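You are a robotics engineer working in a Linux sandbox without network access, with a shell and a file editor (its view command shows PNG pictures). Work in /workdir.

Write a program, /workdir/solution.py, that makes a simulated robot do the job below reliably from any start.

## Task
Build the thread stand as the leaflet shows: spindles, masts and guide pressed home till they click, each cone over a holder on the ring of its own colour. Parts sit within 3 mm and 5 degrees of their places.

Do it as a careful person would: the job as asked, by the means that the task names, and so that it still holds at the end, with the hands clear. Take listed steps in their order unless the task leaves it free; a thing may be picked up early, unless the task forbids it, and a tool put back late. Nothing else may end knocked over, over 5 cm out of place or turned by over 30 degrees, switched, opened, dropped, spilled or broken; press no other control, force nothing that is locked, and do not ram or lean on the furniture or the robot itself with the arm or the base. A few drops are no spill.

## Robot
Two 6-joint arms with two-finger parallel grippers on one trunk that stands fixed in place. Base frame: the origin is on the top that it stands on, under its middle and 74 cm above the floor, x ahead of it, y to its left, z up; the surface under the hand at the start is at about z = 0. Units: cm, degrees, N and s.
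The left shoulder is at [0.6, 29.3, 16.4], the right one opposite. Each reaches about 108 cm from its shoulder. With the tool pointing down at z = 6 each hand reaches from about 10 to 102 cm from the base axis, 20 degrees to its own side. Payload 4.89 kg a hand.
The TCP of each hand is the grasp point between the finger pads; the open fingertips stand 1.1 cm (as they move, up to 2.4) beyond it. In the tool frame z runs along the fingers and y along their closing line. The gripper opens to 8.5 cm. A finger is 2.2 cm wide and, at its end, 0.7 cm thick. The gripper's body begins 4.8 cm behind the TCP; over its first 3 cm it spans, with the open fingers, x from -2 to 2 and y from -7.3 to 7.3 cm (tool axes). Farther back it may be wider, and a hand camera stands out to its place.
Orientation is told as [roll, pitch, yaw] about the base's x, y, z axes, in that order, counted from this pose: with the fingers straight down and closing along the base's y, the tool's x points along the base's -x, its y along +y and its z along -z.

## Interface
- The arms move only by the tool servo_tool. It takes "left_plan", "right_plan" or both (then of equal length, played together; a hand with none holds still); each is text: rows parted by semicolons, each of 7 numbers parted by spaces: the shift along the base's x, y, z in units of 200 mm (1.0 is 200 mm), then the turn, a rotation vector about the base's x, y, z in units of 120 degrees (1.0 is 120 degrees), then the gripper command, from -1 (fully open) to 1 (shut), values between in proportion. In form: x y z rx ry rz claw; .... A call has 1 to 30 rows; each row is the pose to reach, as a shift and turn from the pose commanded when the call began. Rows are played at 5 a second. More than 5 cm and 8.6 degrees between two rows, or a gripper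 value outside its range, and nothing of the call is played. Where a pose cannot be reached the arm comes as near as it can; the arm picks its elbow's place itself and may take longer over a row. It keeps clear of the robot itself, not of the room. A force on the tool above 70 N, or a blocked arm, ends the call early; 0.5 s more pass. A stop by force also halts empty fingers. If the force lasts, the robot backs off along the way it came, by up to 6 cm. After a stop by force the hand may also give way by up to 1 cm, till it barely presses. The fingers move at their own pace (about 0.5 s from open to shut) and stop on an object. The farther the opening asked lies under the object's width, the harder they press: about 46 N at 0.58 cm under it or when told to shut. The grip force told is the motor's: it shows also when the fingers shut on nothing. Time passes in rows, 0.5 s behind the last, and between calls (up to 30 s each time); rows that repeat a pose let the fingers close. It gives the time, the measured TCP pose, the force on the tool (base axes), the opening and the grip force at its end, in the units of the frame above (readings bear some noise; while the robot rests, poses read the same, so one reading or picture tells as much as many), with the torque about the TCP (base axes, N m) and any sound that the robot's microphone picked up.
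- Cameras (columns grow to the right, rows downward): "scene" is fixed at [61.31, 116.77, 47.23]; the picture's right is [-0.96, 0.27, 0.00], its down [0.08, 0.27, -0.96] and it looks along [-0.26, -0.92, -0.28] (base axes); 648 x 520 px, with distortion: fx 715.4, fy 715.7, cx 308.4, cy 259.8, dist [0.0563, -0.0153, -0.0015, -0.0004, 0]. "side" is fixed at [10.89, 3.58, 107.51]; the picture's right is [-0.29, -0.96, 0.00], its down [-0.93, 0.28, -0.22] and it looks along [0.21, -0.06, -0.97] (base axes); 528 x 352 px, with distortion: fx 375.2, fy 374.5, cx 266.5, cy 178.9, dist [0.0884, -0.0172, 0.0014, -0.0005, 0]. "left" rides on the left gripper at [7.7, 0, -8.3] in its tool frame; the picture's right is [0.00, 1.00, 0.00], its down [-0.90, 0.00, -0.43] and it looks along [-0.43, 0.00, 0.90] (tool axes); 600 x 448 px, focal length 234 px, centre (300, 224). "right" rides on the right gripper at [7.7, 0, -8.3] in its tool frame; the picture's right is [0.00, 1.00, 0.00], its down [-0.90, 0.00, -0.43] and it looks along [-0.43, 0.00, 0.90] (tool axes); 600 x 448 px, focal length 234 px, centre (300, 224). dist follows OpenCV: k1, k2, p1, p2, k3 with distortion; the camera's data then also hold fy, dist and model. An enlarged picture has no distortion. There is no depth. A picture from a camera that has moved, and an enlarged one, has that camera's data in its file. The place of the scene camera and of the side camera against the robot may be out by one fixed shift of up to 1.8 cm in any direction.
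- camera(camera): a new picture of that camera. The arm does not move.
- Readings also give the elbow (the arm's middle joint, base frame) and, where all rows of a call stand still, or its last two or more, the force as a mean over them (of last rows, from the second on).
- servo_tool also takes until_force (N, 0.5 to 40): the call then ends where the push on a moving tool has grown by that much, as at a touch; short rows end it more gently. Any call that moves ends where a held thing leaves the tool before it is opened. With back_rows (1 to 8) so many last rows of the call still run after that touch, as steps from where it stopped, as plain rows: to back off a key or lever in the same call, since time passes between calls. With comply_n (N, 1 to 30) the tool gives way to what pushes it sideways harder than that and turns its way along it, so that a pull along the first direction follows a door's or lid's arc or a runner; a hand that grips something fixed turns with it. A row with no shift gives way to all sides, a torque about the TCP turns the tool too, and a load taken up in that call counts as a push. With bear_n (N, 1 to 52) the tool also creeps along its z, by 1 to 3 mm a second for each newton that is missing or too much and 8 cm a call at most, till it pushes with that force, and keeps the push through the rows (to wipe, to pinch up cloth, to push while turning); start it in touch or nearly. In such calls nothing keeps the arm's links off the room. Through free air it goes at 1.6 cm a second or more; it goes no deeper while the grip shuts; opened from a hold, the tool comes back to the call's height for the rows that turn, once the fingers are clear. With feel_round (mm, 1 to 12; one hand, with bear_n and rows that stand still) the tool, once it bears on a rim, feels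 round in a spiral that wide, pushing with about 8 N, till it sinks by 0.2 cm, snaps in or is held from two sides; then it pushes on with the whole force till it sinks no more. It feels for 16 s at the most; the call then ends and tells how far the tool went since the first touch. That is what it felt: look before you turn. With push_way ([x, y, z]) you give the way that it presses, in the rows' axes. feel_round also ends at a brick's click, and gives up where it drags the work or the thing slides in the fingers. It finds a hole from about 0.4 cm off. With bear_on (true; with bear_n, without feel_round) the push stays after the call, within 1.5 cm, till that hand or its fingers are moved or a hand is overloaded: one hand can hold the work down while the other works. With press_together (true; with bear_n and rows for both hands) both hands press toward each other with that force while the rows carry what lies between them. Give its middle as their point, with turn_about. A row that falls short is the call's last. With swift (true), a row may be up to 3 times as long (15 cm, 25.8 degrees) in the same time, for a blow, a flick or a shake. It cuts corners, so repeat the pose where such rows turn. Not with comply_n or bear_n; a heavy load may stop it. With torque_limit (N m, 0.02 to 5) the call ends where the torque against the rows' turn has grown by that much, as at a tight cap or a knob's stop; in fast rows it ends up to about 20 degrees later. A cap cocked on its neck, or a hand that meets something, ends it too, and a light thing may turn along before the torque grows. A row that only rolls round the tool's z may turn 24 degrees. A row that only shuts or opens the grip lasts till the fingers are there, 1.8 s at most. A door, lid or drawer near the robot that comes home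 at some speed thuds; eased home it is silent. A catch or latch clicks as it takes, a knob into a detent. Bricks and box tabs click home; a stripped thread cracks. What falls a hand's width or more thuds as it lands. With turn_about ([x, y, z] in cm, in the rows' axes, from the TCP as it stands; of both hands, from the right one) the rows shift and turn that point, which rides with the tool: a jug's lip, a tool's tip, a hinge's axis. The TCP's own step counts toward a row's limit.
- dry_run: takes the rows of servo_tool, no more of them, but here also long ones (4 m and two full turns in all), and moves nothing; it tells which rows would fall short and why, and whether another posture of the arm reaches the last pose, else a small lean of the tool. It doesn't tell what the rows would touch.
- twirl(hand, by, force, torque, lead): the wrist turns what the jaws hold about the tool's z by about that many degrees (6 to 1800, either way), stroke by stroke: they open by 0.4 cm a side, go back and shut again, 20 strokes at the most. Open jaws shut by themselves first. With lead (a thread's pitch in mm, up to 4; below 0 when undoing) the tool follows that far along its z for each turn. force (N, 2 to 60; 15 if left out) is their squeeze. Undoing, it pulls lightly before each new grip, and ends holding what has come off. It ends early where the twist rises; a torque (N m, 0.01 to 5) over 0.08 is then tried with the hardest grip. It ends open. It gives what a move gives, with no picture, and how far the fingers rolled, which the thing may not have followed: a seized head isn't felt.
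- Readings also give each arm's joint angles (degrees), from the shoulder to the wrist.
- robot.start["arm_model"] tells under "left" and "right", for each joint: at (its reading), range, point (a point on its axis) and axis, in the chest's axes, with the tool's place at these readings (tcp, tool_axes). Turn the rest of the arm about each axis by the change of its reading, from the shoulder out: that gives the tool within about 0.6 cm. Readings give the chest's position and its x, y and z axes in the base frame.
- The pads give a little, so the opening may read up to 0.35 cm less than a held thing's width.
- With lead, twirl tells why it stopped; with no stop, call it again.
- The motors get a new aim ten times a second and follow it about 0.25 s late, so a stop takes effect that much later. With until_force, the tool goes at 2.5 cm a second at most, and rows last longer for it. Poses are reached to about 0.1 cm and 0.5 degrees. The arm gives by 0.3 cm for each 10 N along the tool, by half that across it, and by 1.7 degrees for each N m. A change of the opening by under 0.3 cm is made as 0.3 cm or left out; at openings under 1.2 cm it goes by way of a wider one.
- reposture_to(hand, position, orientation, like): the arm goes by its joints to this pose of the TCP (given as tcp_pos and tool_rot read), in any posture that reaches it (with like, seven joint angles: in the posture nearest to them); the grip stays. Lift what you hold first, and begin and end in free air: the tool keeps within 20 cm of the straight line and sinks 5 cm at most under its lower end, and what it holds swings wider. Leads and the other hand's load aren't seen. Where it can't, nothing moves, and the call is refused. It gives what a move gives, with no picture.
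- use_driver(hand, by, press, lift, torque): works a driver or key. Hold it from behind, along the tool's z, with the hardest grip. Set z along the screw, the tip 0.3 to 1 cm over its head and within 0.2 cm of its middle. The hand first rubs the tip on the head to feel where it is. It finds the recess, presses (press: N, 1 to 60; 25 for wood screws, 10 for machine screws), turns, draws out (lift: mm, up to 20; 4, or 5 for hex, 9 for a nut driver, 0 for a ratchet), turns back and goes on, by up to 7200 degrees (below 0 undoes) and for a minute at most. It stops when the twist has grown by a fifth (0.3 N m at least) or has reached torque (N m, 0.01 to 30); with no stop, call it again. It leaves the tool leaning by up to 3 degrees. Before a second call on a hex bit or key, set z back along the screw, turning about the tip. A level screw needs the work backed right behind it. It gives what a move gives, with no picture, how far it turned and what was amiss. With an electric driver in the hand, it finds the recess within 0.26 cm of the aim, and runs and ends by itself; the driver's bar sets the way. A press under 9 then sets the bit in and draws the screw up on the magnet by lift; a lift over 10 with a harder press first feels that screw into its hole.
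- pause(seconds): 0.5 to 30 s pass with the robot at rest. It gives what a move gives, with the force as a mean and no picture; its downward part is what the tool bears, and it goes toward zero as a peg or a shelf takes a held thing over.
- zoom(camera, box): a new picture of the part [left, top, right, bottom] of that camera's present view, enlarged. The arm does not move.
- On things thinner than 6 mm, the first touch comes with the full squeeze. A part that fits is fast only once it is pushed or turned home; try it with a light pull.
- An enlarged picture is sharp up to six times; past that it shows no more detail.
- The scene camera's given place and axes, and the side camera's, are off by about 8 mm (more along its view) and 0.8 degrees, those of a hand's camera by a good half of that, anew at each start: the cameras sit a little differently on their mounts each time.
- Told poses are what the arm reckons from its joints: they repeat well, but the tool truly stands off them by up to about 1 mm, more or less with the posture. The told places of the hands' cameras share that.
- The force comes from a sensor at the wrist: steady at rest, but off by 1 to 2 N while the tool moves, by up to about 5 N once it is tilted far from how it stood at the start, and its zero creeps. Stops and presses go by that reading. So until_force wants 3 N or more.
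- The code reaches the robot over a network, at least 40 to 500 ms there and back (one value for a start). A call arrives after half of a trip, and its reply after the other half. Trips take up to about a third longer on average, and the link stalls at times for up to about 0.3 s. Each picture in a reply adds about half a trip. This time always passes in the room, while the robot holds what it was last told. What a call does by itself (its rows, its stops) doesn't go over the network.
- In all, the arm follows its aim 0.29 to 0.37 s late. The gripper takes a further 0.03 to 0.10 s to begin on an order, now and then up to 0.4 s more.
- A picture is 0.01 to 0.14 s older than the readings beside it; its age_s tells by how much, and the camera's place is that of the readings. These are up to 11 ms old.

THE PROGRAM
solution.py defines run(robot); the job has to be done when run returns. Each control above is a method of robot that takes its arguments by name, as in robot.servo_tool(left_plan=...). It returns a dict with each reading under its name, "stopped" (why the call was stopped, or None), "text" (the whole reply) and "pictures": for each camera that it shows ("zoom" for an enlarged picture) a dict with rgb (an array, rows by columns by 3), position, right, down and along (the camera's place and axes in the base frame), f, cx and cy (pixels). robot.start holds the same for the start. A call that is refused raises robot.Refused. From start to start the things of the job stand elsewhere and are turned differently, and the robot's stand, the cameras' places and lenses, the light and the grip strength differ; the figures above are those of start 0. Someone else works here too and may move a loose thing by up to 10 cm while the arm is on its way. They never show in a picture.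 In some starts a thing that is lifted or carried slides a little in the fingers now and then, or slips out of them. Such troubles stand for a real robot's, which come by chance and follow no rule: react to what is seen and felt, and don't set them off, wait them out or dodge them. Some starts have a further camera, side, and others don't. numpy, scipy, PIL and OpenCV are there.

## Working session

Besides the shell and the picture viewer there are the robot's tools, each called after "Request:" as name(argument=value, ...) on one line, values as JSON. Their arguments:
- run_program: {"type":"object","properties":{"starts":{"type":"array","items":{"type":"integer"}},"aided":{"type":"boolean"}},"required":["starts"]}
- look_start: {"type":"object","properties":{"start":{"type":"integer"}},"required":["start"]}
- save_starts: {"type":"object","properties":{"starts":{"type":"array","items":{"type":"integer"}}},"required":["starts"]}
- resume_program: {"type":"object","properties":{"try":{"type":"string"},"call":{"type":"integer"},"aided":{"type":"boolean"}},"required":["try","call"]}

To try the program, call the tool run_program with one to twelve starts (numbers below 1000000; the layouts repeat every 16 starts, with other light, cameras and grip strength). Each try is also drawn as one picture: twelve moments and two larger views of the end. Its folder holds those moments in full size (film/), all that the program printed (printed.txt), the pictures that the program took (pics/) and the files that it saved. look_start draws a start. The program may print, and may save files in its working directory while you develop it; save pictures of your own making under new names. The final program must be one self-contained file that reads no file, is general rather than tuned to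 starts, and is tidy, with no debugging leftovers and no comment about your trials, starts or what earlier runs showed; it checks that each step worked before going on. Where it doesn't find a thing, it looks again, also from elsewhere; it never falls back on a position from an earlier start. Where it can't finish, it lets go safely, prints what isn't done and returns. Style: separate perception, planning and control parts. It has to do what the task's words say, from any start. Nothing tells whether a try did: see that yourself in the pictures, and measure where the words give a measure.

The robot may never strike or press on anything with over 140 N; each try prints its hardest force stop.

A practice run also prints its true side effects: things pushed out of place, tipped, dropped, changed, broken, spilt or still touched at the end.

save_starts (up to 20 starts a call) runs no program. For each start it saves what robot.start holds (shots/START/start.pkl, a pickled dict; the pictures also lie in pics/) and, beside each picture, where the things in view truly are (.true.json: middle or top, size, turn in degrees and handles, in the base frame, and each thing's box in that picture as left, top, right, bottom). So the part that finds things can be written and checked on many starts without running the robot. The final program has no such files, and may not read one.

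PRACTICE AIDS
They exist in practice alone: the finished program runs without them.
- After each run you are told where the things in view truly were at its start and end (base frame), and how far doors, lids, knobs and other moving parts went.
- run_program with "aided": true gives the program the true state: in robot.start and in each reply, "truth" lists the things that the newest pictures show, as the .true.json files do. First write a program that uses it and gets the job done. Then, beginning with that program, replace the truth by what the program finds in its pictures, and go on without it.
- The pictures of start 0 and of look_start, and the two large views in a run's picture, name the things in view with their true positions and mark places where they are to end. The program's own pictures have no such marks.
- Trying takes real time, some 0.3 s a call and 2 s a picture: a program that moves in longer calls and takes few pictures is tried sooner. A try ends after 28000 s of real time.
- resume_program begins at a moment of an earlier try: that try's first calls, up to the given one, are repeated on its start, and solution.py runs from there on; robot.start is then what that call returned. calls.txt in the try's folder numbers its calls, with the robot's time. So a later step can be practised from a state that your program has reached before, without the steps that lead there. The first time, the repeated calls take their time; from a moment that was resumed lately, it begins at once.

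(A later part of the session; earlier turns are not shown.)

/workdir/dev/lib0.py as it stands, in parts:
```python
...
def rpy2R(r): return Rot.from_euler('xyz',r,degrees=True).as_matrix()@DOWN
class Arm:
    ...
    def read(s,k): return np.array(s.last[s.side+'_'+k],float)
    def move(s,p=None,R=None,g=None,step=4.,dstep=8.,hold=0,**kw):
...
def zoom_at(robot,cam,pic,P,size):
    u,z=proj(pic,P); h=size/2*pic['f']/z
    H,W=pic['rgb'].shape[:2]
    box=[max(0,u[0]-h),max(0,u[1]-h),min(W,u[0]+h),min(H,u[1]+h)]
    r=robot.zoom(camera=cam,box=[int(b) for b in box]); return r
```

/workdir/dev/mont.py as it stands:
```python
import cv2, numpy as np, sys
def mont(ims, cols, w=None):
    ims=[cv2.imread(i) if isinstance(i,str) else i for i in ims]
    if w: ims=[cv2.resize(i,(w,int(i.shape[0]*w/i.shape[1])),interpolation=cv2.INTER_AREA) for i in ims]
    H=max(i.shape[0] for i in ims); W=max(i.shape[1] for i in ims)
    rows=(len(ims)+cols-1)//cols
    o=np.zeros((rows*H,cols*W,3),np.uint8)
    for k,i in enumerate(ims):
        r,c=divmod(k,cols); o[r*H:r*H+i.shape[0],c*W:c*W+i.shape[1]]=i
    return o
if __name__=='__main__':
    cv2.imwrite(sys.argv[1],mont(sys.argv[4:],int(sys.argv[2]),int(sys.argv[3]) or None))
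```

View /workdir/dev/a.png

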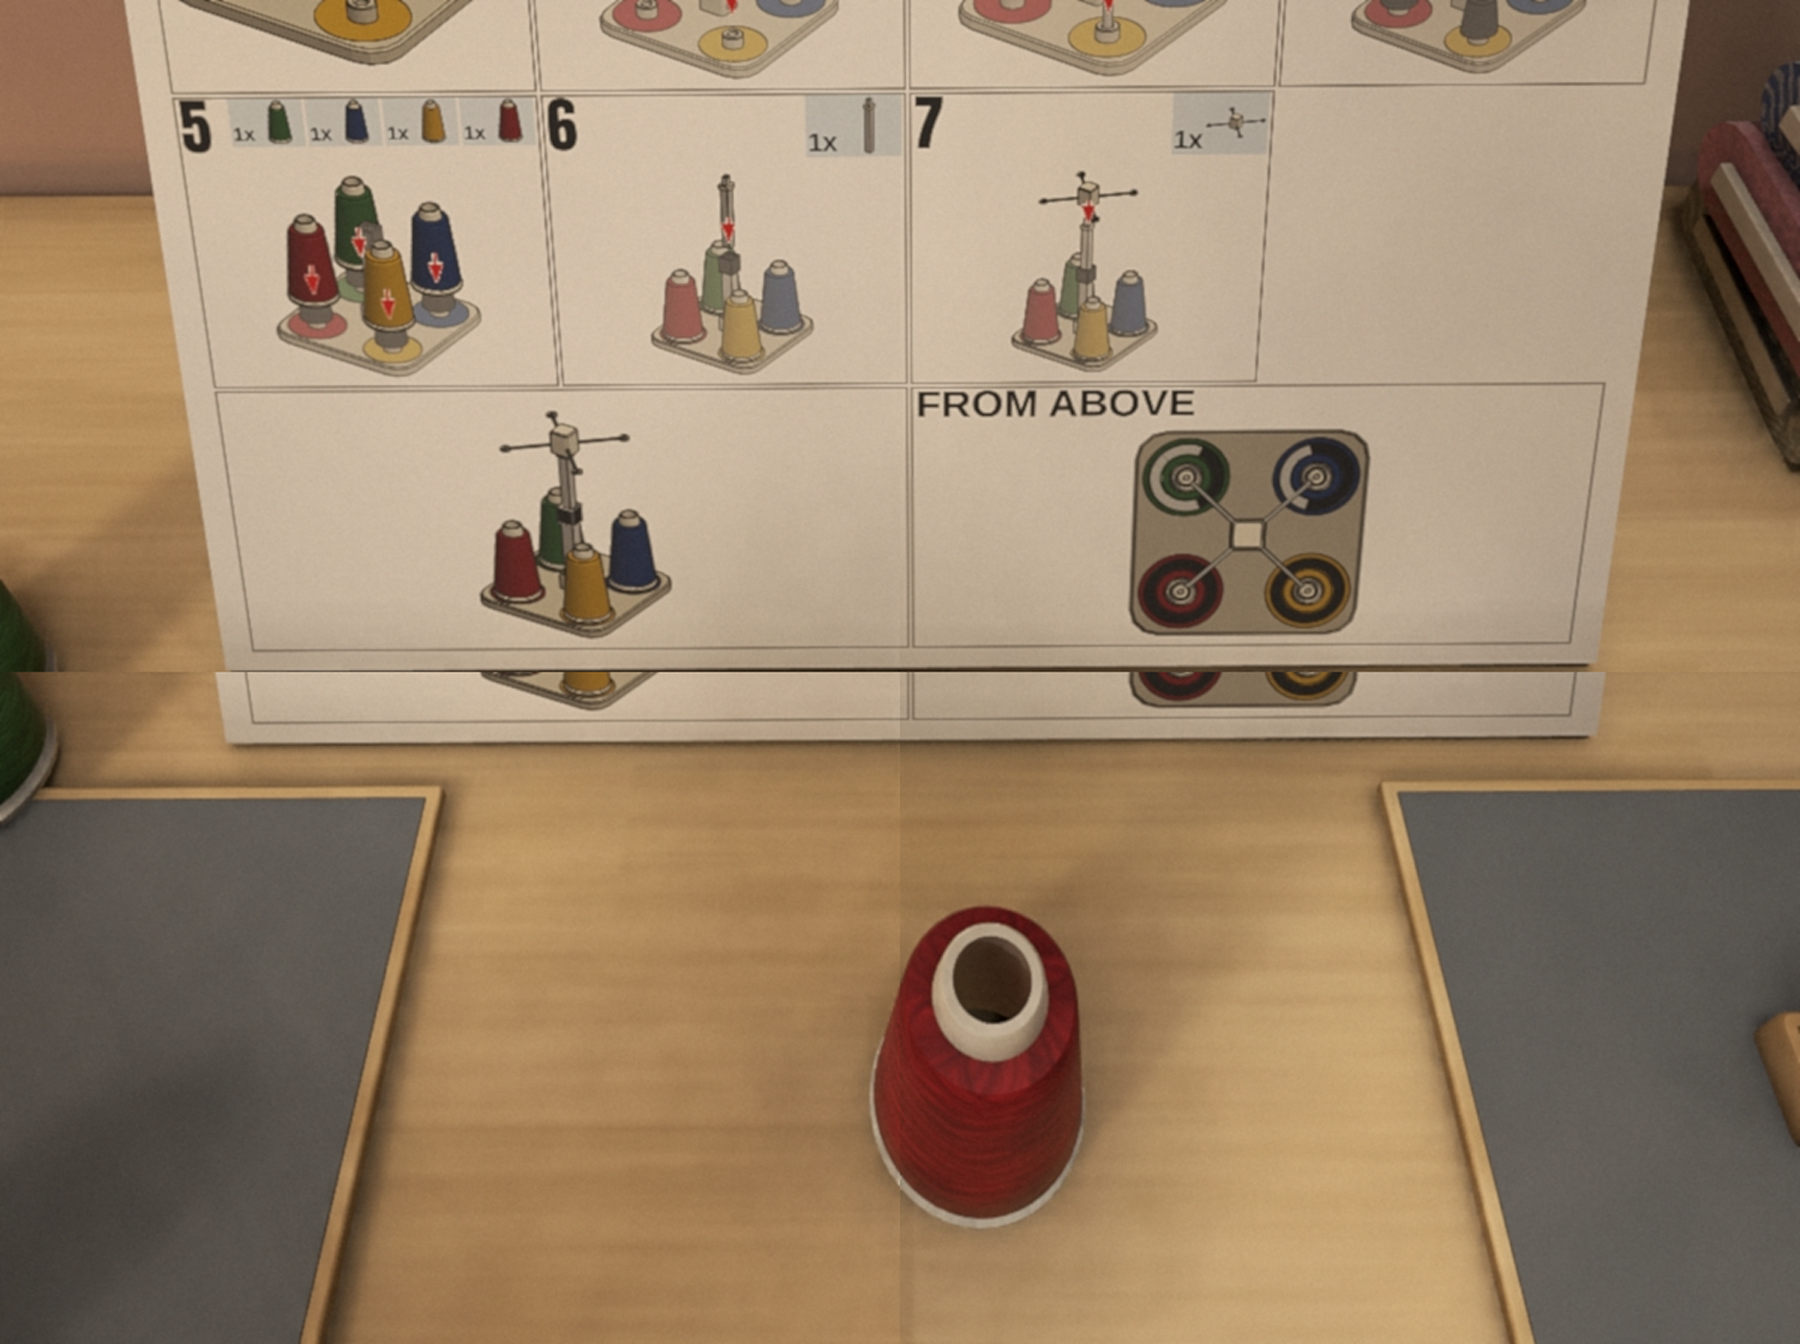

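View /workdir/dev/b.png

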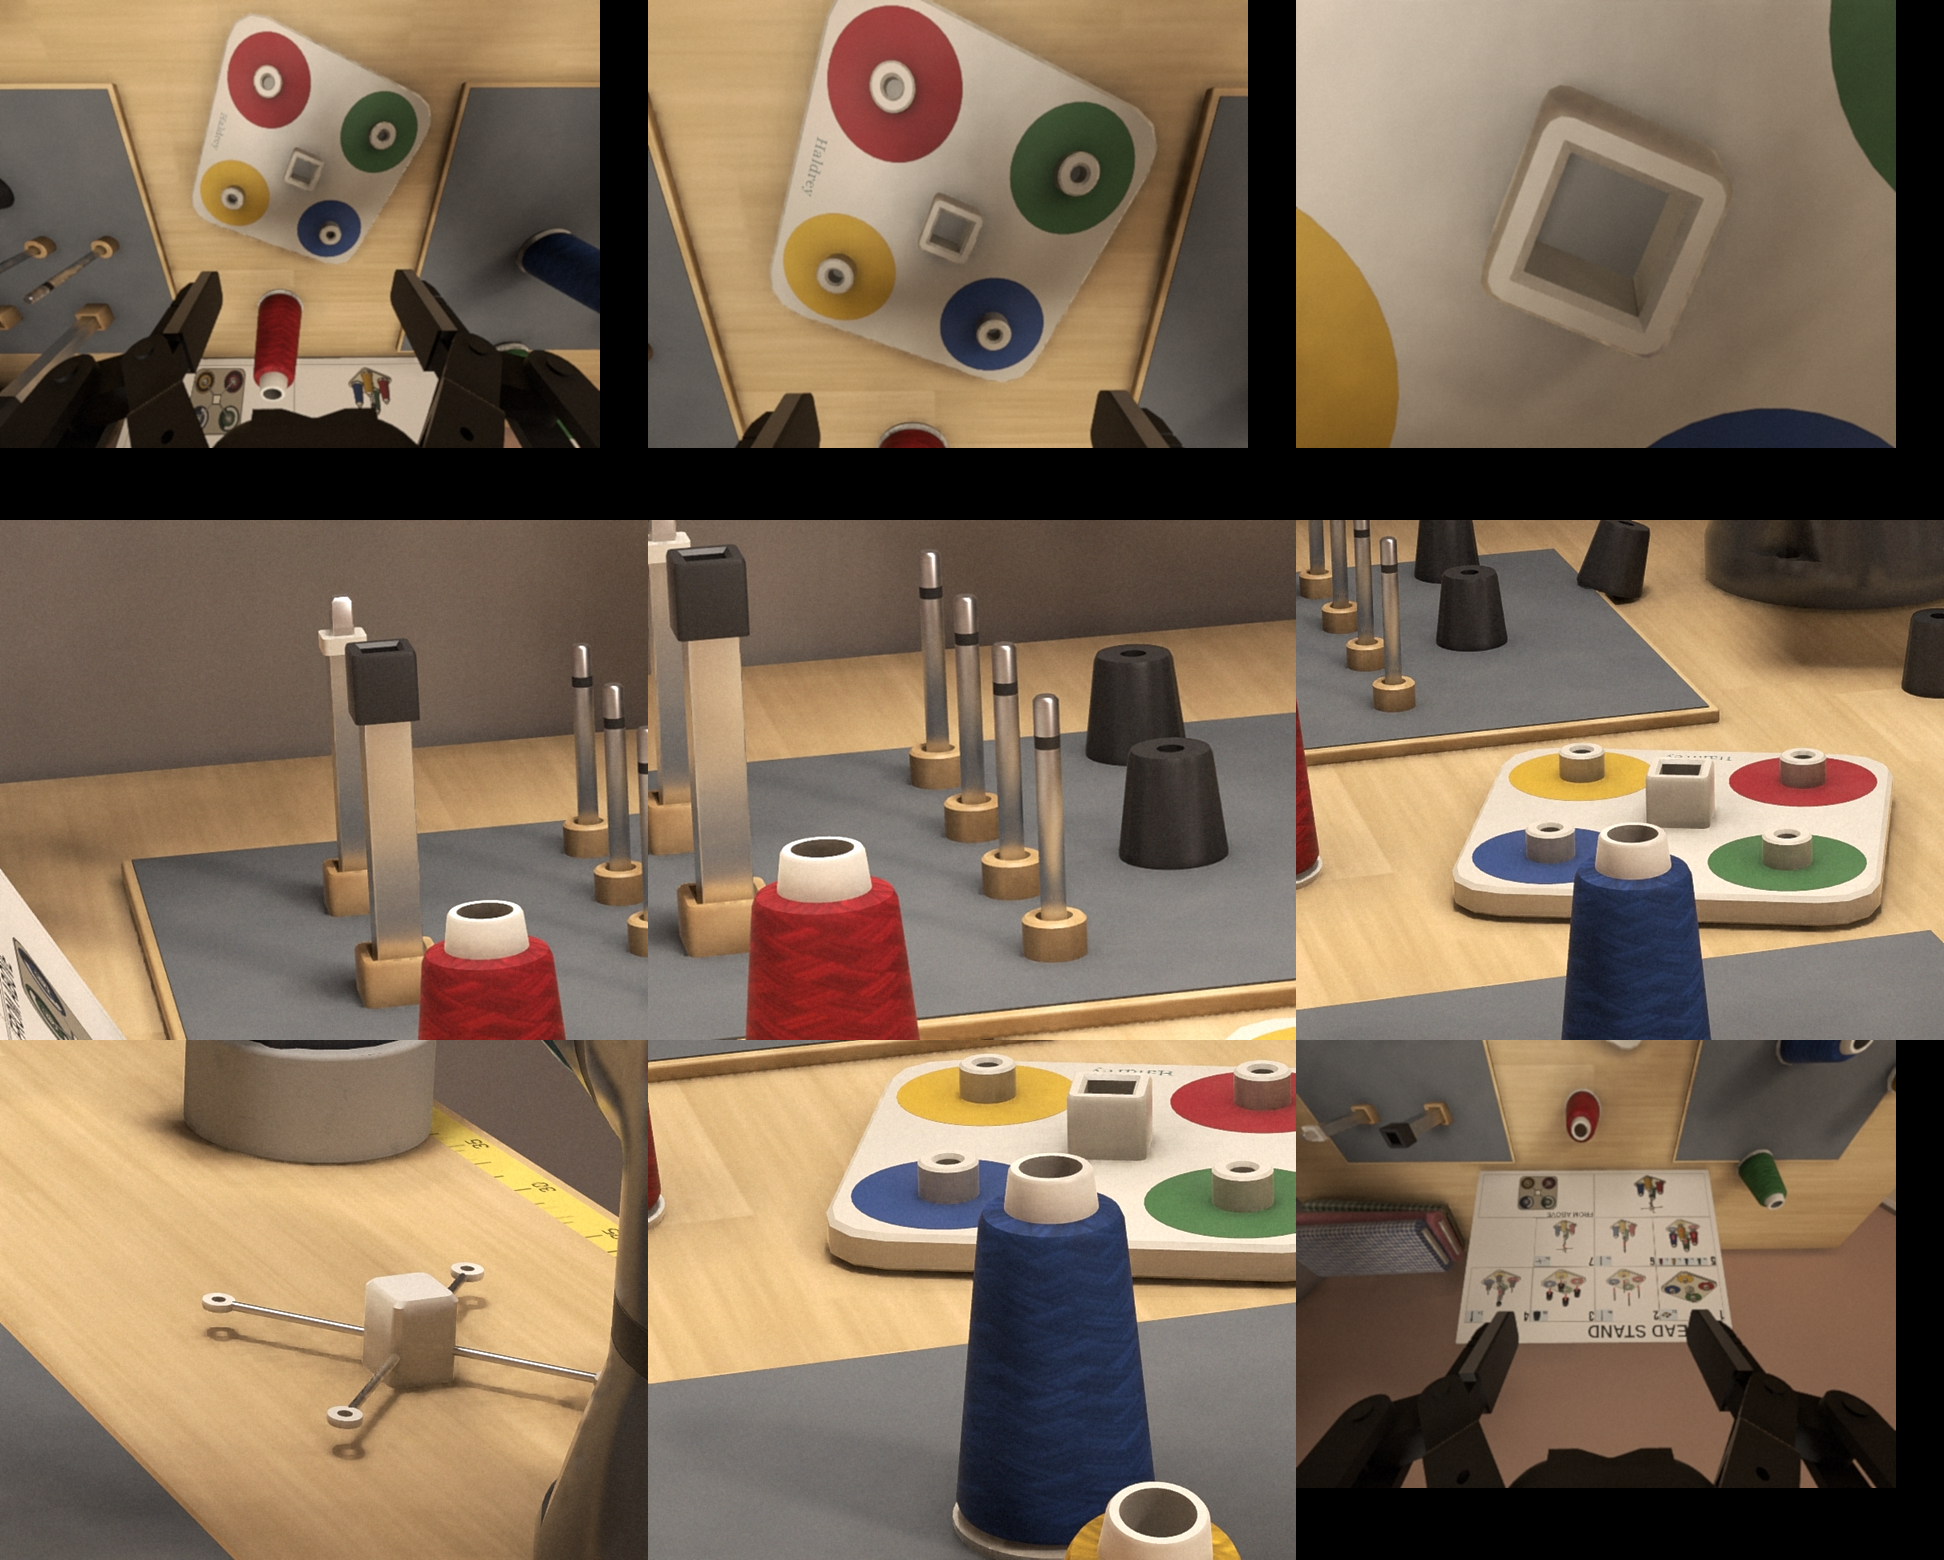

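```bash
cd /workdir; cat dev/lib0.py - > solution.py <<'E'
import time
LOG=[]
def shot(robot,A,tag,items,full=True):
    rd=robot.pause(seconds=0.5)
    pic=robot.camera(camera=A.side)['pictures'][A.side]
    st={k:v for k,v in rd.items() if k not in('pictures','text')}
    LOG.append(dict(tag=tag+'_full',side=A.side,pic=pic,st=st))
    for t,P,s in items:
        try:
            z=zoom_at(robot,A.side,pic,P,s)['pictures']['zoom']
            LOG.append(dict(tag=t,side=A.side,pic=z,st=st))
        except Exception as e: print(t,e)
def over(A,P,z,yaw,back=0,pitch=0):
    R=rpy2R([0,pitch,yaw]); d=np.array([np.cos(np.radians(yaw)),np.sin(np.radians(yaw)),0])
    A.move(np.array([P[0],P[1],z])-back*d,R)
def run(robot):
    t0=time.time()
    L=Arm(robot,'left'); R=Arm(robot,'right')
    r=L.move([50,-5,38],rpy2R([0,-35,0]))
    pic=robot.camera(camera='left')['pictures']['left']
    for box in ([140,130,300,250],[300,130,460,250]): robot.zoom(camera='left',box=box)
    B=[26.5,-4.4,1.4]
    for A in (L,R):
        s=1 if A is L else -1
        A.move([30,-4,30],rpy2R([0,0,0]))
        for z,yaw,back,pitch in ((15,0,-3,0),(15,-70*s,-1,0),(18,-150*s,-3,0),(16,-60*s,8,-25),(15,40*s,-12,25)):
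            over(A,B,z,yaw,back,pitch); shot(robot,A,'base',[('base',B,24),('socket',[26.5,-4.4,3],8)])
        if A is L:
            C=[35.7,21.4,6]
            for z,yaw,back,pitch in ((17,0,0,0),(17,-80,3,0),(15,60,10,-30),(10,20,12,-50)):
                A.move(A.p*[1,1,0]+[0,0,20])
                over(A,C,z,yaw,back,pitch); shot(robot,A,'cone',[('cone',C,14)])
            A.move([30,35,30],rpy2R([0,0,0]))
            for g in (-1,0,0.5,0.8,1):
                A.move(g=g,hold=3); print(g,A.read('opening')); shot(robot,A,'fing',[])
            A.move(g=-1)
    print(time.time()-t0)
    A=R
    A.move([30,-20,25],rpy2R([0,0,0]))
    for z,yaw,back,pitch in ((17,0,0,0),(17,80,3,0),(17,-80,8,-25)):
        over(A,[44,-29],z,yaw,back,pitch); shot(robot,A,'thick',[('thick',[44,-29,7],16),('thicktop',[44,-29,12],5)])
    for z,yaw,back,pitch in ((17,-80,3,0),(17,0,0,0),(17,30,8,-25)):
        over(A,[44,-40],z,yaw,back,pitch); shot(robot,A,'thin',[('thin',[44,-40,7],16),('thintop',[44,-40,11.5],4)])
    for z,yaw,back,pitch in ((17,30,0,0),(13,0,0,0),(14,-60,8,-25)):
        over(A,[34.5,-24.6],z,yaw,back,pitch); shot(robot,A,'spindle',[('spindle',[34.5,-24.6,5],11),('holder',[28.7,-33.5,2.6],7)])
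    print(time.time()-t0)
    pickle.dump(LOG,open('log.pkl','wb'))
E
```

```text
(no output)
```

Request:
run_program(starts=[0], aided=true)

```text
start 0: the program ran to its end; ended at 128 s after 139 calls; force stops 0; side effects: none; picture: runs/003_start0/film.png
truly, at the start (base frame, cm): thread stand base middle [26.5, -4.4, 1.8], turned -23.0 degrees; cone holder middle [8.4, -21.3, 1.8], turned 81.0 degrees; thread cone middle [44.0, -7.1, 5.1], turned 35.0 degrees; cone holder middle [28.7, -33.5, 2.6], turned 144.0 degrees; thread cone middle [38.9, 40.0, 5.6], turned 120.0 degrees; cone holder middle [18.8, -41.6, 2.2], turned 33.0 degrees; thread cone middle [35.7, 21.4, 5.9], turned 170.0 degrees; cone holder middle [27.2, -45.8, 2.6], turned 110.0 degrees; thread cone middle [53.4, 23.3, 5.6], turned -102.0 degrees; spindle middle [34.5, -24.6, 4.9], turned 90.0 degrees; spindle middle [34.5, -31.2, 4.9], turned 90.0 degrees; spindle middle [34.5, -37.8, 4.9], turned 90.0 degrees; spindle middle [34.5, -44.4, 4.9], turned 90.0 degrees; thick mast middle [44.0, -29.0, 7.0], turned -90.0 degrees; thin mast middle [44.0, -40.0, 6.7], turned -90.0 degrees; thread guide middle [8.1, 23.0, 1.6], turned -91.0 degrees
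truly, at the end (base frame, cm): thread stand base middle [26.5, -4.4, 1.8], turned -23.0 degrees; cone holder middle [8.4, -21.3, 1.8], turned 81.0 degrees; thread cone middle [44.0, -7.1, 5.1], turned 35.0 degrees; cone holder middle [28.7, -33.5, 2.6], turned 144.0 degrees; thread cone middle [38.9, 40.0, 5.6], turned 120.0 degrees; cone holder middle [18.8, -41.6, 2.2], turned 33.0 degrees; thread cone middle [35.7, 21.4, 5.9], turned 170.0 degrees; cone holder middle [27.2, -45.8, 2.6], turned 110.0 degrees; thread cone middle [53.4, 23.3, 5.6], turned -102.0 degrees; spindle middle [34.5, -24.6, 4.9], turned 90.0 degrees; spindle middle [34.5, -31.2, 4.9], turned 90.0 degrees; spindle middle [34.5, -37.8, 4.9], turned 90.0 degrees; spindle middle [34.5, -44.4, 4.9], turned 90.0 degrees; thick mast middle [44.0, -29.0, 7.0], turned -90.0 degrees; thin mast middle [44.0, -40.0, 6.7], turned -90.0 degrees; thread guide middle [8.1, 23.0, 1.6], turned -91.0 degrees
-1 8.5
0 4.25
0.5 2.11
0.8 0.86
1 0.0
83.70730090141296
122.21473574638367
```

```bash
cd /workdir; ls -la runs/*/ ; df -h .; free -g
```

```text
runs/002_start0/:
total 948
drwxr-xr-x 4 agent agent   4096 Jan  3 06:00 .
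drwxr-xr-x 4 agent agent   4096 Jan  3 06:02 ..
-rw-r--r-- 1 agent agent    314 Jan  1  1970 calls.txt
drwxr-xr-x 2 agent agent   4096 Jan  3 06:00 film
-rw-r--r-- 1 agent agent 936809 Jan  1  1970 film.png
drwxr-xr-x 2 agent agent   4096 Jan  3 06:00 pics
-rw-r--r-- 1 agent agent   4175 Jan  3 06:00 printed.txt
-rw-r--r-- 1 agent agent   2866 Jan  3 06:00 solution.py

runs/003_start0/:
total 56564
drwxr-xr-x 4 agent agent     4096 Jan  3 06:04 .
drwxr-xr-x 4 agent agent     4096 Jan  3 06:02 ..
-rw-r--r-- 1 agent agent     2454 Jan  1  1970 calls.txt
drwxr-xr-x 2 agent agent     4096 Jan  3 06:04 film
-rw-r--r-- 1 agent agent  1318114 Jan  1  1970 film.png
-rw-r--r-- 1 agent agent 56568207 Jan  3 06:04 log.pkl
drwxr-xr-x 2 agent agent     4096 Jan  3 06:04 pics
-rw-r--r-- 1 agent agent       75 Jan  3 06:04 printed.txt
-rw-r--r-- 1 agent agent     4185 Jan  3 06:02 solution.py
Filesystem      Size  Used Avail Use% Mounted on
/dev/vda        252G  1.6G   80G   2% /
               total        used        free      shared  buff/cache   available
Mem:               3           0           3           0           0           3
Swap:              0           0           0
```

```bash
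cd /workdir; python3 - <<'E'
import cv2,sys,pickle,glob
sys.path.insert(0,'dev')
from mont import mont
p=sorted(glob.glob('runs/003_start0/pics/*zoom.png'))
print(len(glob.glob('runs/003_start0/pics/*.png')))
a=mont(p[:2],2)
cv2.imwrite('dev/a.png',a[::-1,::-1])
L=pickle.load(open('runs/003_start0/log.pkl','rb'))
print([(i,l['tag']) for i,l in enumerate(L)])
ims=[l['pic']['rgb'][:,:,::-1] for l in L if l['tag'] in('cone','thick','thicktop','thin','thintop','spindle','holder')]
cv2.imwrite('dev/b.png',mont(ims+[l['pic']['rgb'][:,:,::-1] for l in L if l['tag']=='fing_full'][1:4],5,380))
E
```

```text
77
[(0, 'base_full'), (1, 'base'), (2, 'socket'), (3, 'base_full'), (4, 'base'), (5, 'socket'), (6, 'base_full'), (7, 'base'), (8, 'socket'), (9, 'base_full'), (10, 'base'), (11, 'socket'), (12, 'base_full'), (13, 'base'), (14, 'socket'), (15, 'cone_full'), (16, 'cone'), (17, 'cone_full'), (18, 'cone'), (19, 'cone_full'), (20, 'cone'), (21, 'cone_full'), (22, 'cone'), (23, 'fing_full'), (24, 'fing_full'), (25, 'fing_full'), (26, 'fing_full'), (27, 'fing_full'), (28, 'base_full'), (29, 'base'), (30, 'socket'), (31, 'base_full'), (32, 'base'), (33, 'socket'), (34, 'base_full'), (35, 'base'), (36, 'socket'), (37, 'base_full'), (38, 'base'), (39, 'socket'), (40, 'base_full'), (41, 'base'), (42, 'socket'), (43, 'thick_full'), (44, 'thick'), (45, 'thicktop'), (46, 'thick_full'), (47, 'thick'), (48, 'thicktop'), (49, 'thick_full'), (50, 'thick'), (51, 'thicktop'), (52, 'thin_full'), (53, 'thin'), (54, 'thintop'), (55, 'thin_full'), (56, 'thin'), (57, 'thintop'), (58, 'thin_full'), (59, 'thin'), (60, 'thintop'), (61, 'spindle_full'), (62, 'spindle'), (63, 'holder'), (64, 'spindle_full'), (65, 'spindle'), (66, 'holder'), (67, 'spindle_full'), (68, 'spindle'), (69, 'holder')]
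```

View /workdir/dev/a.png

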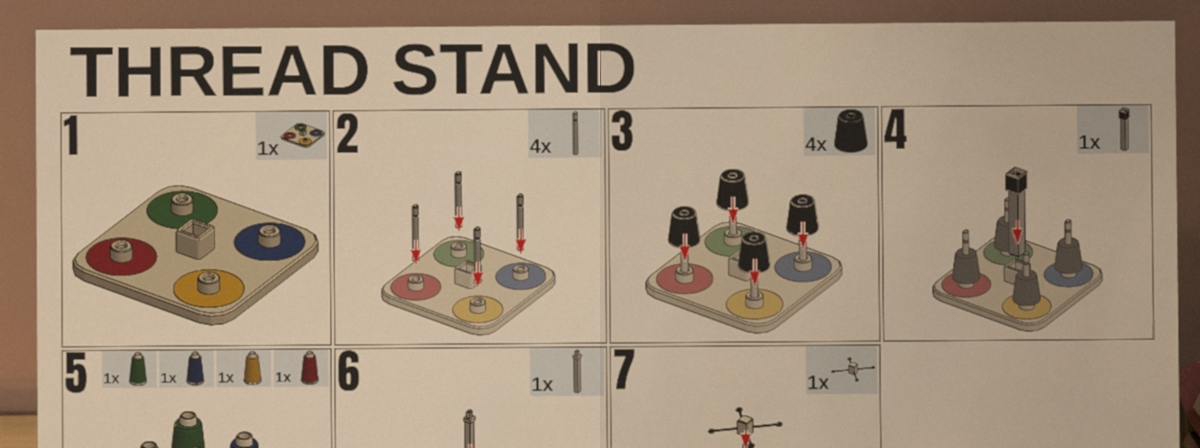

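View /workdir/dev/b.png

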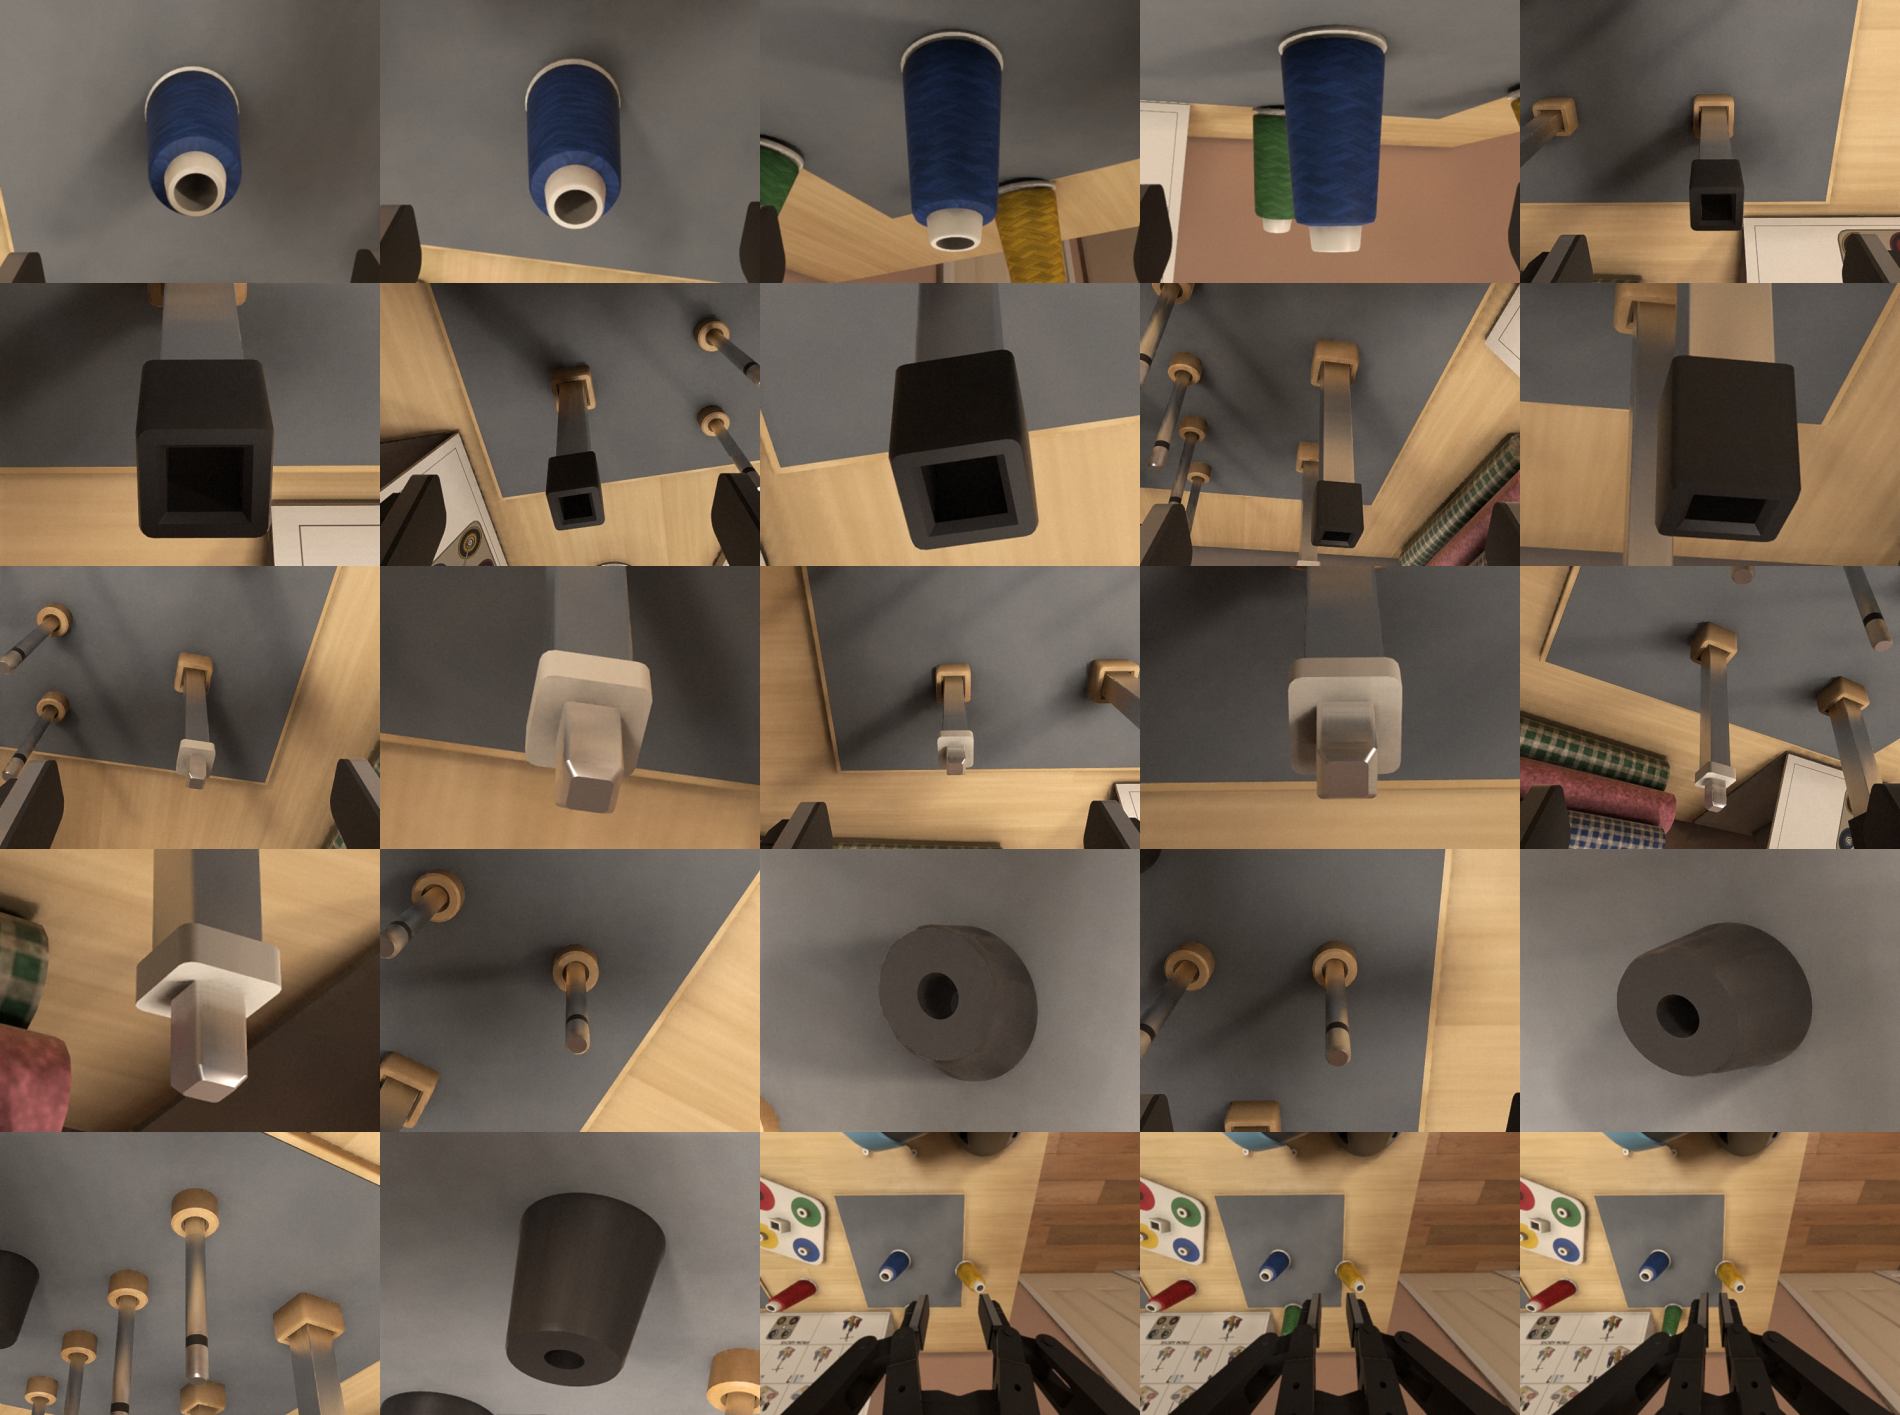

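```bash
cd /workdir; cat > dev/eng0.py <<'E'
import numpy as np, cv2, pickle
from scipy.spatial.transform import Rotation as Rot
from scipy.optimize import least_squares
from lib0 import rpy2R
from mont import mont
def unit(v): return v/np.maximum(np.linalg.norm(v,axis=-1,keepdims=True),1e-12)
def circle(r,z,c=(0,0),n=64):
    a=np.arange(n)*2*np.pi/n
    return np.c_[c[0]+r*np.cos(a),c[1]+r*np.sin(a),np.full(n,z)]
def square(h,r,z,n=5):
    o=[]
    for k,(sx,sy) in enumerate(((1,1),(-1,1),(-1,-1),(1,-1))):
        a=(k+np.linspace(0,1,n))*np.pi/2
        o.append(np.c_[sx*(h-r)+r*np.cos(a),sy*(h-r)+r*np.sin(a),np.full(n,z)])
    return np.vstack(o)
class Model:
    def __init__(s): s.rows=[]; s.solids=[]
    def _seg(s,a,b,na,nb,crease,k):
        for t in (np.arange(k)+.5)/k: s.rows.append(np.r_[a+(b-a)*t,unit(b-a),na,nb,crease])
    def solid(s,lo,hi,rims=(1,1),sides=12,k=8):
        n=len(lo); nx=np.roll(np.arange(n),-1)
        N=unit(np.cross(lo[nx]-lo,hi-lo)); up=unit(hi.mean(0)-lo.mean(0))
        for i in range(n):
            kk=k if (n==20 and i%5==4) else 1
            if rims[0]: s._seg(lo[i],lo[nx[i]],N[i],-up,rims[0]==1,kk)
            if rims[1]: s._seg(hi[i],hi[nx[i]],N[i],up,rims[1]==1,kk)
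            if sides: s._seg(lo[i],hi[i],N[i],N[i-1],0,sides)
        s.solids.append((np.vstack([N,up,-up]),np.r_[(N*lo).sum(1),up@hi[0],-up@lo[0]])); return s
    def mark(s,c,k=8):
        n=len(c); up=np.array([0,0,1.])
        for i in range(n): s._seg(c[i],c[(i+1)%n],up,up,1,k if (n==20 and i%5==4) else 1)
        return s
    def done(s):
        a=np.array(s.rows); s.p,s.t,s.na,s.nb,s.cr=a[:,:3],a[:,3:6],a[:,6:9],a[:,9:12],a[:,12]>0; return s
    def visible(s,c):
        d=c-s.p; a=(s.na*d).sum(1)>0; b=(s.nb*d).sum(1)>0
        i=np.flatnonzero(np.where(s.cr,a|b,a^b))
        p=s.p[i]+0.01*unit(s.na[i]+s.nb[i]); ok=np.ones(len(i),bool)
        for N,o in s.solids:
            num=o-p@N.T; den=(c-p)@N.T; t=num/np.where(abs(den)<1e-9,1e-9,den)
            t0=np.where(den<0,t,0).max(1).clip(0); t1=np.where(den>=0,t,1).min(1)
            ok&=t0>=t1
        return i[ok]
class View:
    def __init__(s,l):
        p=l['pic']; s.side=l['side']; s.C=np.array(p['position'],float); s.R=Rot.from_matrix(np.array([p['right'],p['down'],p['along']]).T).as_matrix()
        s.f=p['f']; s.c=np.array([p['cx'],p['cy']])-.5; s.rgb=p['rgb']
        s.img=cv2.GaussianBlur(np.sqrt(p['rgb'].astype(np.float32)+4)*16,(0,0),0.8); s.st=l['st']
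    def pose(s,m): return s.C+s.R@m[:3], s.R@Rot.from_rotvec(m[3:6],degrees=True).as_matrix()
    def proj(s,P,m):
        C,R=s.pose(m); q=(P-C)@R; return s.c+s.f*q[:,:2]/q[:,2:]
def search(img,uv,n,w):
    k=np.arange(-w-1,w+2); t=np.c_[-n[:,1],n[:,0]]; pr=0
    for a in (-1.5,0,1.5):
        g=(uv[:,None]+k[None,:,None]*n[:,None]+a*t[:,None]).astype(np.float32)
        pr=pr+cv2.remap(img,g[...,0],g[...,1],cv2.INTER_LINEAR,borderMode=cv2.BORDER_REPLICATE)/3
    g=np.linalg.norm(pr[:,2:]-pr[:,:-2],axis=2)/2
    pk=(g[:,1:-1]>=g[:,2:])&(g[:,1:-1]>=g[:,:-2])
    sc=np.minimum(g[:,1:-1],12)*pk*np.exp(-.5*(k[2:-2]/(.6*w))**2); j=sc.argmax(1)+1; r=np.arange(len(j))
    a,b,c=g[r,j-1],g[r,j],g[r,j+1]
    d=k[1:-1][j]+np.clip(.5*(a-c)/np.minimum(a-2*b+c,-1e-6),-.5,.5)
    return d,b*(sc.max(1)>0)
def world(p,pose): return p@Rot.from_rotvec([pose[3],pose[4],0],degrees=True).__mul__(Rot.from_euler('z',pose[5],degrees=True)).as_matrix().T+pose[:3]
def inv(c,pose): return (c-pose[:3])@(Rot.from_rotvec([pose[3],pose[4],0],degrees=True)*Rot.from_euler('z',pose[5],degrees=True)).as_matrix()
def fit(build,sh,shs,pose,ps,views,mount,ms,ws=(20,12,8,5,4,3),draw=None,vs=0.02):
    names=list(sh); ns=len(names)
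    x0=np.r_[[sh[k] for k in names],pose,mount,np.zeros(3*len(views))]; sg=np.r_[[shs.get(k,0.3) for k in names],ps,ms,np.full(3*len(views),vs)]; x=x0.copy()
    for w in ws:
        M=build(**dict(zip(names,x[:ns]))); D=[]
        for j in range(ns):
            y=x[:ns].copy(); y[j]+=1e-3; D.append((build(**dict(zip(names,y))).p-M.p)/1e-3)
        D=np.array(D).reshape(ns,len(M.p),3); xs=x[:ns].copy(); obs=[]
        for k,v in enumerate(views):
            po,m,e=x[ns:ns+6],x[ns+6:ns+12],x[ns+12+3*k:][:3]
            i=M.visible(inv(v.pose(m)[0],po)); uv=v.proj(world(M.p[i],po)+e,m); t=unit(v.proj(world(M.p[i]+.01*M.t[i],po)+e,m)-uv); n=np.c_[-t[:,1],t[:,0]]
            d,g=search(v.img,uv,n,w); ok=(g>1.2)&(uv>3).all(1)&(uv<[596,444]).all(1)
            obs.append((i[ok],(uv+d[:,None]*n)[ok],n[ok],np.minimum(g[ok]/6,1),uv))
        def res(x):
            P=M.p+np.tensordot(x[:ns]-xs,D,1); o=[]
            for k,(v,(i,q,n,g,_)) in enumerate(zip(views,obs)):
                r=((v.proj(world(P[i],x[ns:ns+6])+x[ns+12+3*k:][:3],x[ns+6:ns+12])-q)*n).sum(1)/(w/5)
                o.append(.5*g*np.sign(r)*np.sqrt(np.log1p(r*r)))
            return np.r_[np.concatenate(o),(x-x0)/sg]
        x=least_squares(res,x,x_scale=sg,max_nfev=12).x
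    print({k:round(float(a),3) for k,a in zip(names,x)},'\n pose',x[ns:ns+6].round(3),'mount',x[ns+6:ns+12].round(3),'view',x[ns+12:].round(2))
    if draw:
        ims=[]
        for v,o in zip(views,obs):
            im=v.rgb[:,:,::-1].copy()
            for u in o[4]: cv2.circle(im,(int(u[0]*8),int(u[1]*8)),6,(0,255,0),-1,cv2.LINE_AA,3)
            ims.append(im)
        cv2.imwrite(draw,mont(ims,3))
    return x[ns:ns+6],x[ns+6:ns+12]
E
cat > dev/geo.py <<'E'
from eng0 import *
np.set_printoptions(suppress=True,linewidth=200)
L=pickle.load(open('../runs/003_start0/log.pkl','rb'))
def base(a,r,z,rb,zb,rh,hs,zs,hh,rt):
    M=Model()
    for c in ((a,a),(-a,a),(-a,-a),(a,-a)):
        M.mark(circle(r,z,c)); M.solid(circle(rb,z,c,32),circle(rb,zb-.1,c,32),(1,1),3); M.mark(circle(rh,zb,c,24))
    M.solid(square(hs,.3,z),square(hs,.3,zs-.1),(1,0),4); M.mark(square(hh,.02,zs))
    return M.done()
MT={}
for side in ('left','right'):
    V=[View(l) for l in L if l['tag']=='base' and l['side']==side]
    def rings(a,r):
        M=Model()
        for c in ((a,a),(-a,a),(-a,-a),(a,-a)): M.mark(circle(r,1.4,c))
        return M.done()
    po,m=fit(rings,dict(a=4.8,r=3.2),{},[26.5,-4.4,0,0,0,-23],[1,1,.5,.5,.5,3],V,np.zeros(6),[.5]*6,ws=(25,20,12,8,5,4,3),vs=.001)
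    po,m=fit(base,dict(a=4.8,r=3.2,z=1.4+po[2],rb=.95,zb=2.6,rh=.55,hs=1.3,zs=3.6,hh=.95,rt=1),{},np.r_[po[:2],0,po[3:]],[1,1,.001,.5,.5,3],V,m,[.5]*6,ws=(8,5,4,3),draw='g_base.png',vs=.001)
    MT[side]=m
pickle.dump(MT,open('mt0.pkl','wb'))
for l in L:
    if l['tag'].endswith('full'):
        v=View(l); s=l['side']; R=rpy2R(l['st'][s+'_tool_rot']); print(s,((v.C-l['st'][s+'_tcp_pos'])@R).round(3),Rot.from_matrix(R.T@v.R).as_euler('xyz',degrees=True).round(2))
E
cd dev; time python3 geo.py
```

```text
{'a': 4.791, 'r': 3.17} 
 pose [ 26.474  -4.439   0.024  -0.074  -0.02  -22.742] mount [-0.175  0.003  0.097  0.29   0.028  0.643] view [-0.  0. -0. -0. -0. -0.  0. -0. -0.  0.  0.  0.  0. -0. -0.]
{'a': 4.78, 'r': 3.163, 'z': 1.419, 'rb': 0.999, 'zb': 2.614, 'rh': 0.511, 'hs': 1.319, 'zs': 3.639, 'hh': 0.929, 'rt': 1.0} 
 pose [ 26.474  -4.436   0.     -0.118  -0.013 -22.754] mount [-0.173 -0.008  0.154  0.302  0.024  0.658] view [-0.  0. -0. -0. -0. -0.  0. -0. -0.  0. -0.  0.  0. -0. -0.]
{'a': 4.782, 'r': 3.174} 
 pose [ 26.444  -4.46   -0.097  -0.101  -0.131 -22.408] mount [-0.135 -0.54   0.321 -0.374 -0.171  0.09 ] view [ 0.  0.  0.  0.  0.  0. -0. -0.  0. -0. -0. -0. -0.  0.  0.]
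{'a': 4.78, 'r': 3.173, 'z': 1.303, 'rb': 0.992, 'zb': 2.495, 'rh': 0.529, 'hs': 1.319, 'zs': 3.508, 'hh': 0.936, 'rt': 1.0} 
 pose [ 26.444  -4.459  -0.     -0.099  -0.122 -22.407] mount [-0.147 -0.538  0.331 -0.367 -0.151  0.102] view [ 0.  0.  0.  0. -0.  0. -0. -0.  0. -0. -0. -0. -0.  0.  0.]
left [ 7.71  -0.131 -8.18 ] [-25.48  -0.06  90.03]
left [ 7.69  -0.117 -8.213] [-25.58  -0.02  90.05]
left [ 7.733 -0.157 -8.171] [-25.58   0.1   89.99]
left [ 7.704 -0.116 -8.214] [-25.59  -0.08  89.99]
left [ 7.711 -0.144 -8.177] [-25.45  -0.12  90.04]
left [ 7.704 -0.138 -8.21 ] [-25.51  -0.1   89.98]
left [ 7.698 -0.172 -8.213] [-25.54  -0.02  90.03]
left [ 7.698 -0.145 -8.209] [-25.38  -0.09  89.98]
left [ 7.684 -0.139 -8.193] [-25.42  -0.14  89.95]
left [ 7.714 -0.148 -8.206] [-25.46  -0.08  89.96]
left [ 7.724 -0.148 -8.206] [-25.46  -0.08  89.96]
left [ 7.724 -0.148 -8.206] [-25.46  -0.09  89.96]
left [ 7.724 -0.148 -8.206] [-25.46  -0.09  89.96]
left [ 7.724 -0.148 -8.206] [-25.46  -0.09  89.96]
right [ 7.72  -0.021 -8.52 ] [-25.51  -0.15  90.03]
right [ 7.708 -0.05  -8.493] [-25.36  -0.09  89.98]
right [ 7.726 -0.052 -8.52 ] [-25.46   0.07  89.98]
right [ 7.744 -0.073 -8.49 ] [-25.42  -0.04  89.94]
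right [ 7.69  -0.053 -8.485] [-25.54  -0.1   90.03]
right [ 7.73 -0.04 -8.51] [-25.46  -0.09  89.99]
right [ 7.728 -0.057 -8.527] [-25.39  -0.03  90.04]
right [ 7.727 -0.063 -8.469] [-25.63   0.    89.95]
right [ 7.685 -0.034 -8.5  ] [-25.63  -0.04  90.06]
right [ 7.695 -0.05  -8.527] [-25.48  -0.11  89.96]
right [ 7.717 -0.053 -8.509] [-25.39  -0.12  89.97]
right [ 7.712 -0.042 -8.483] [-25.46  -0.08  89.96]
right [ 7.73  -0.057 -8.51 ] [-25.52  -0.1   89.94]
right [ 7.725 -0.063 -8.533] [-25.52  -0.02  90.  ]
real	0m5.505s
user	0m8.704s
sys	0m0.196s
```

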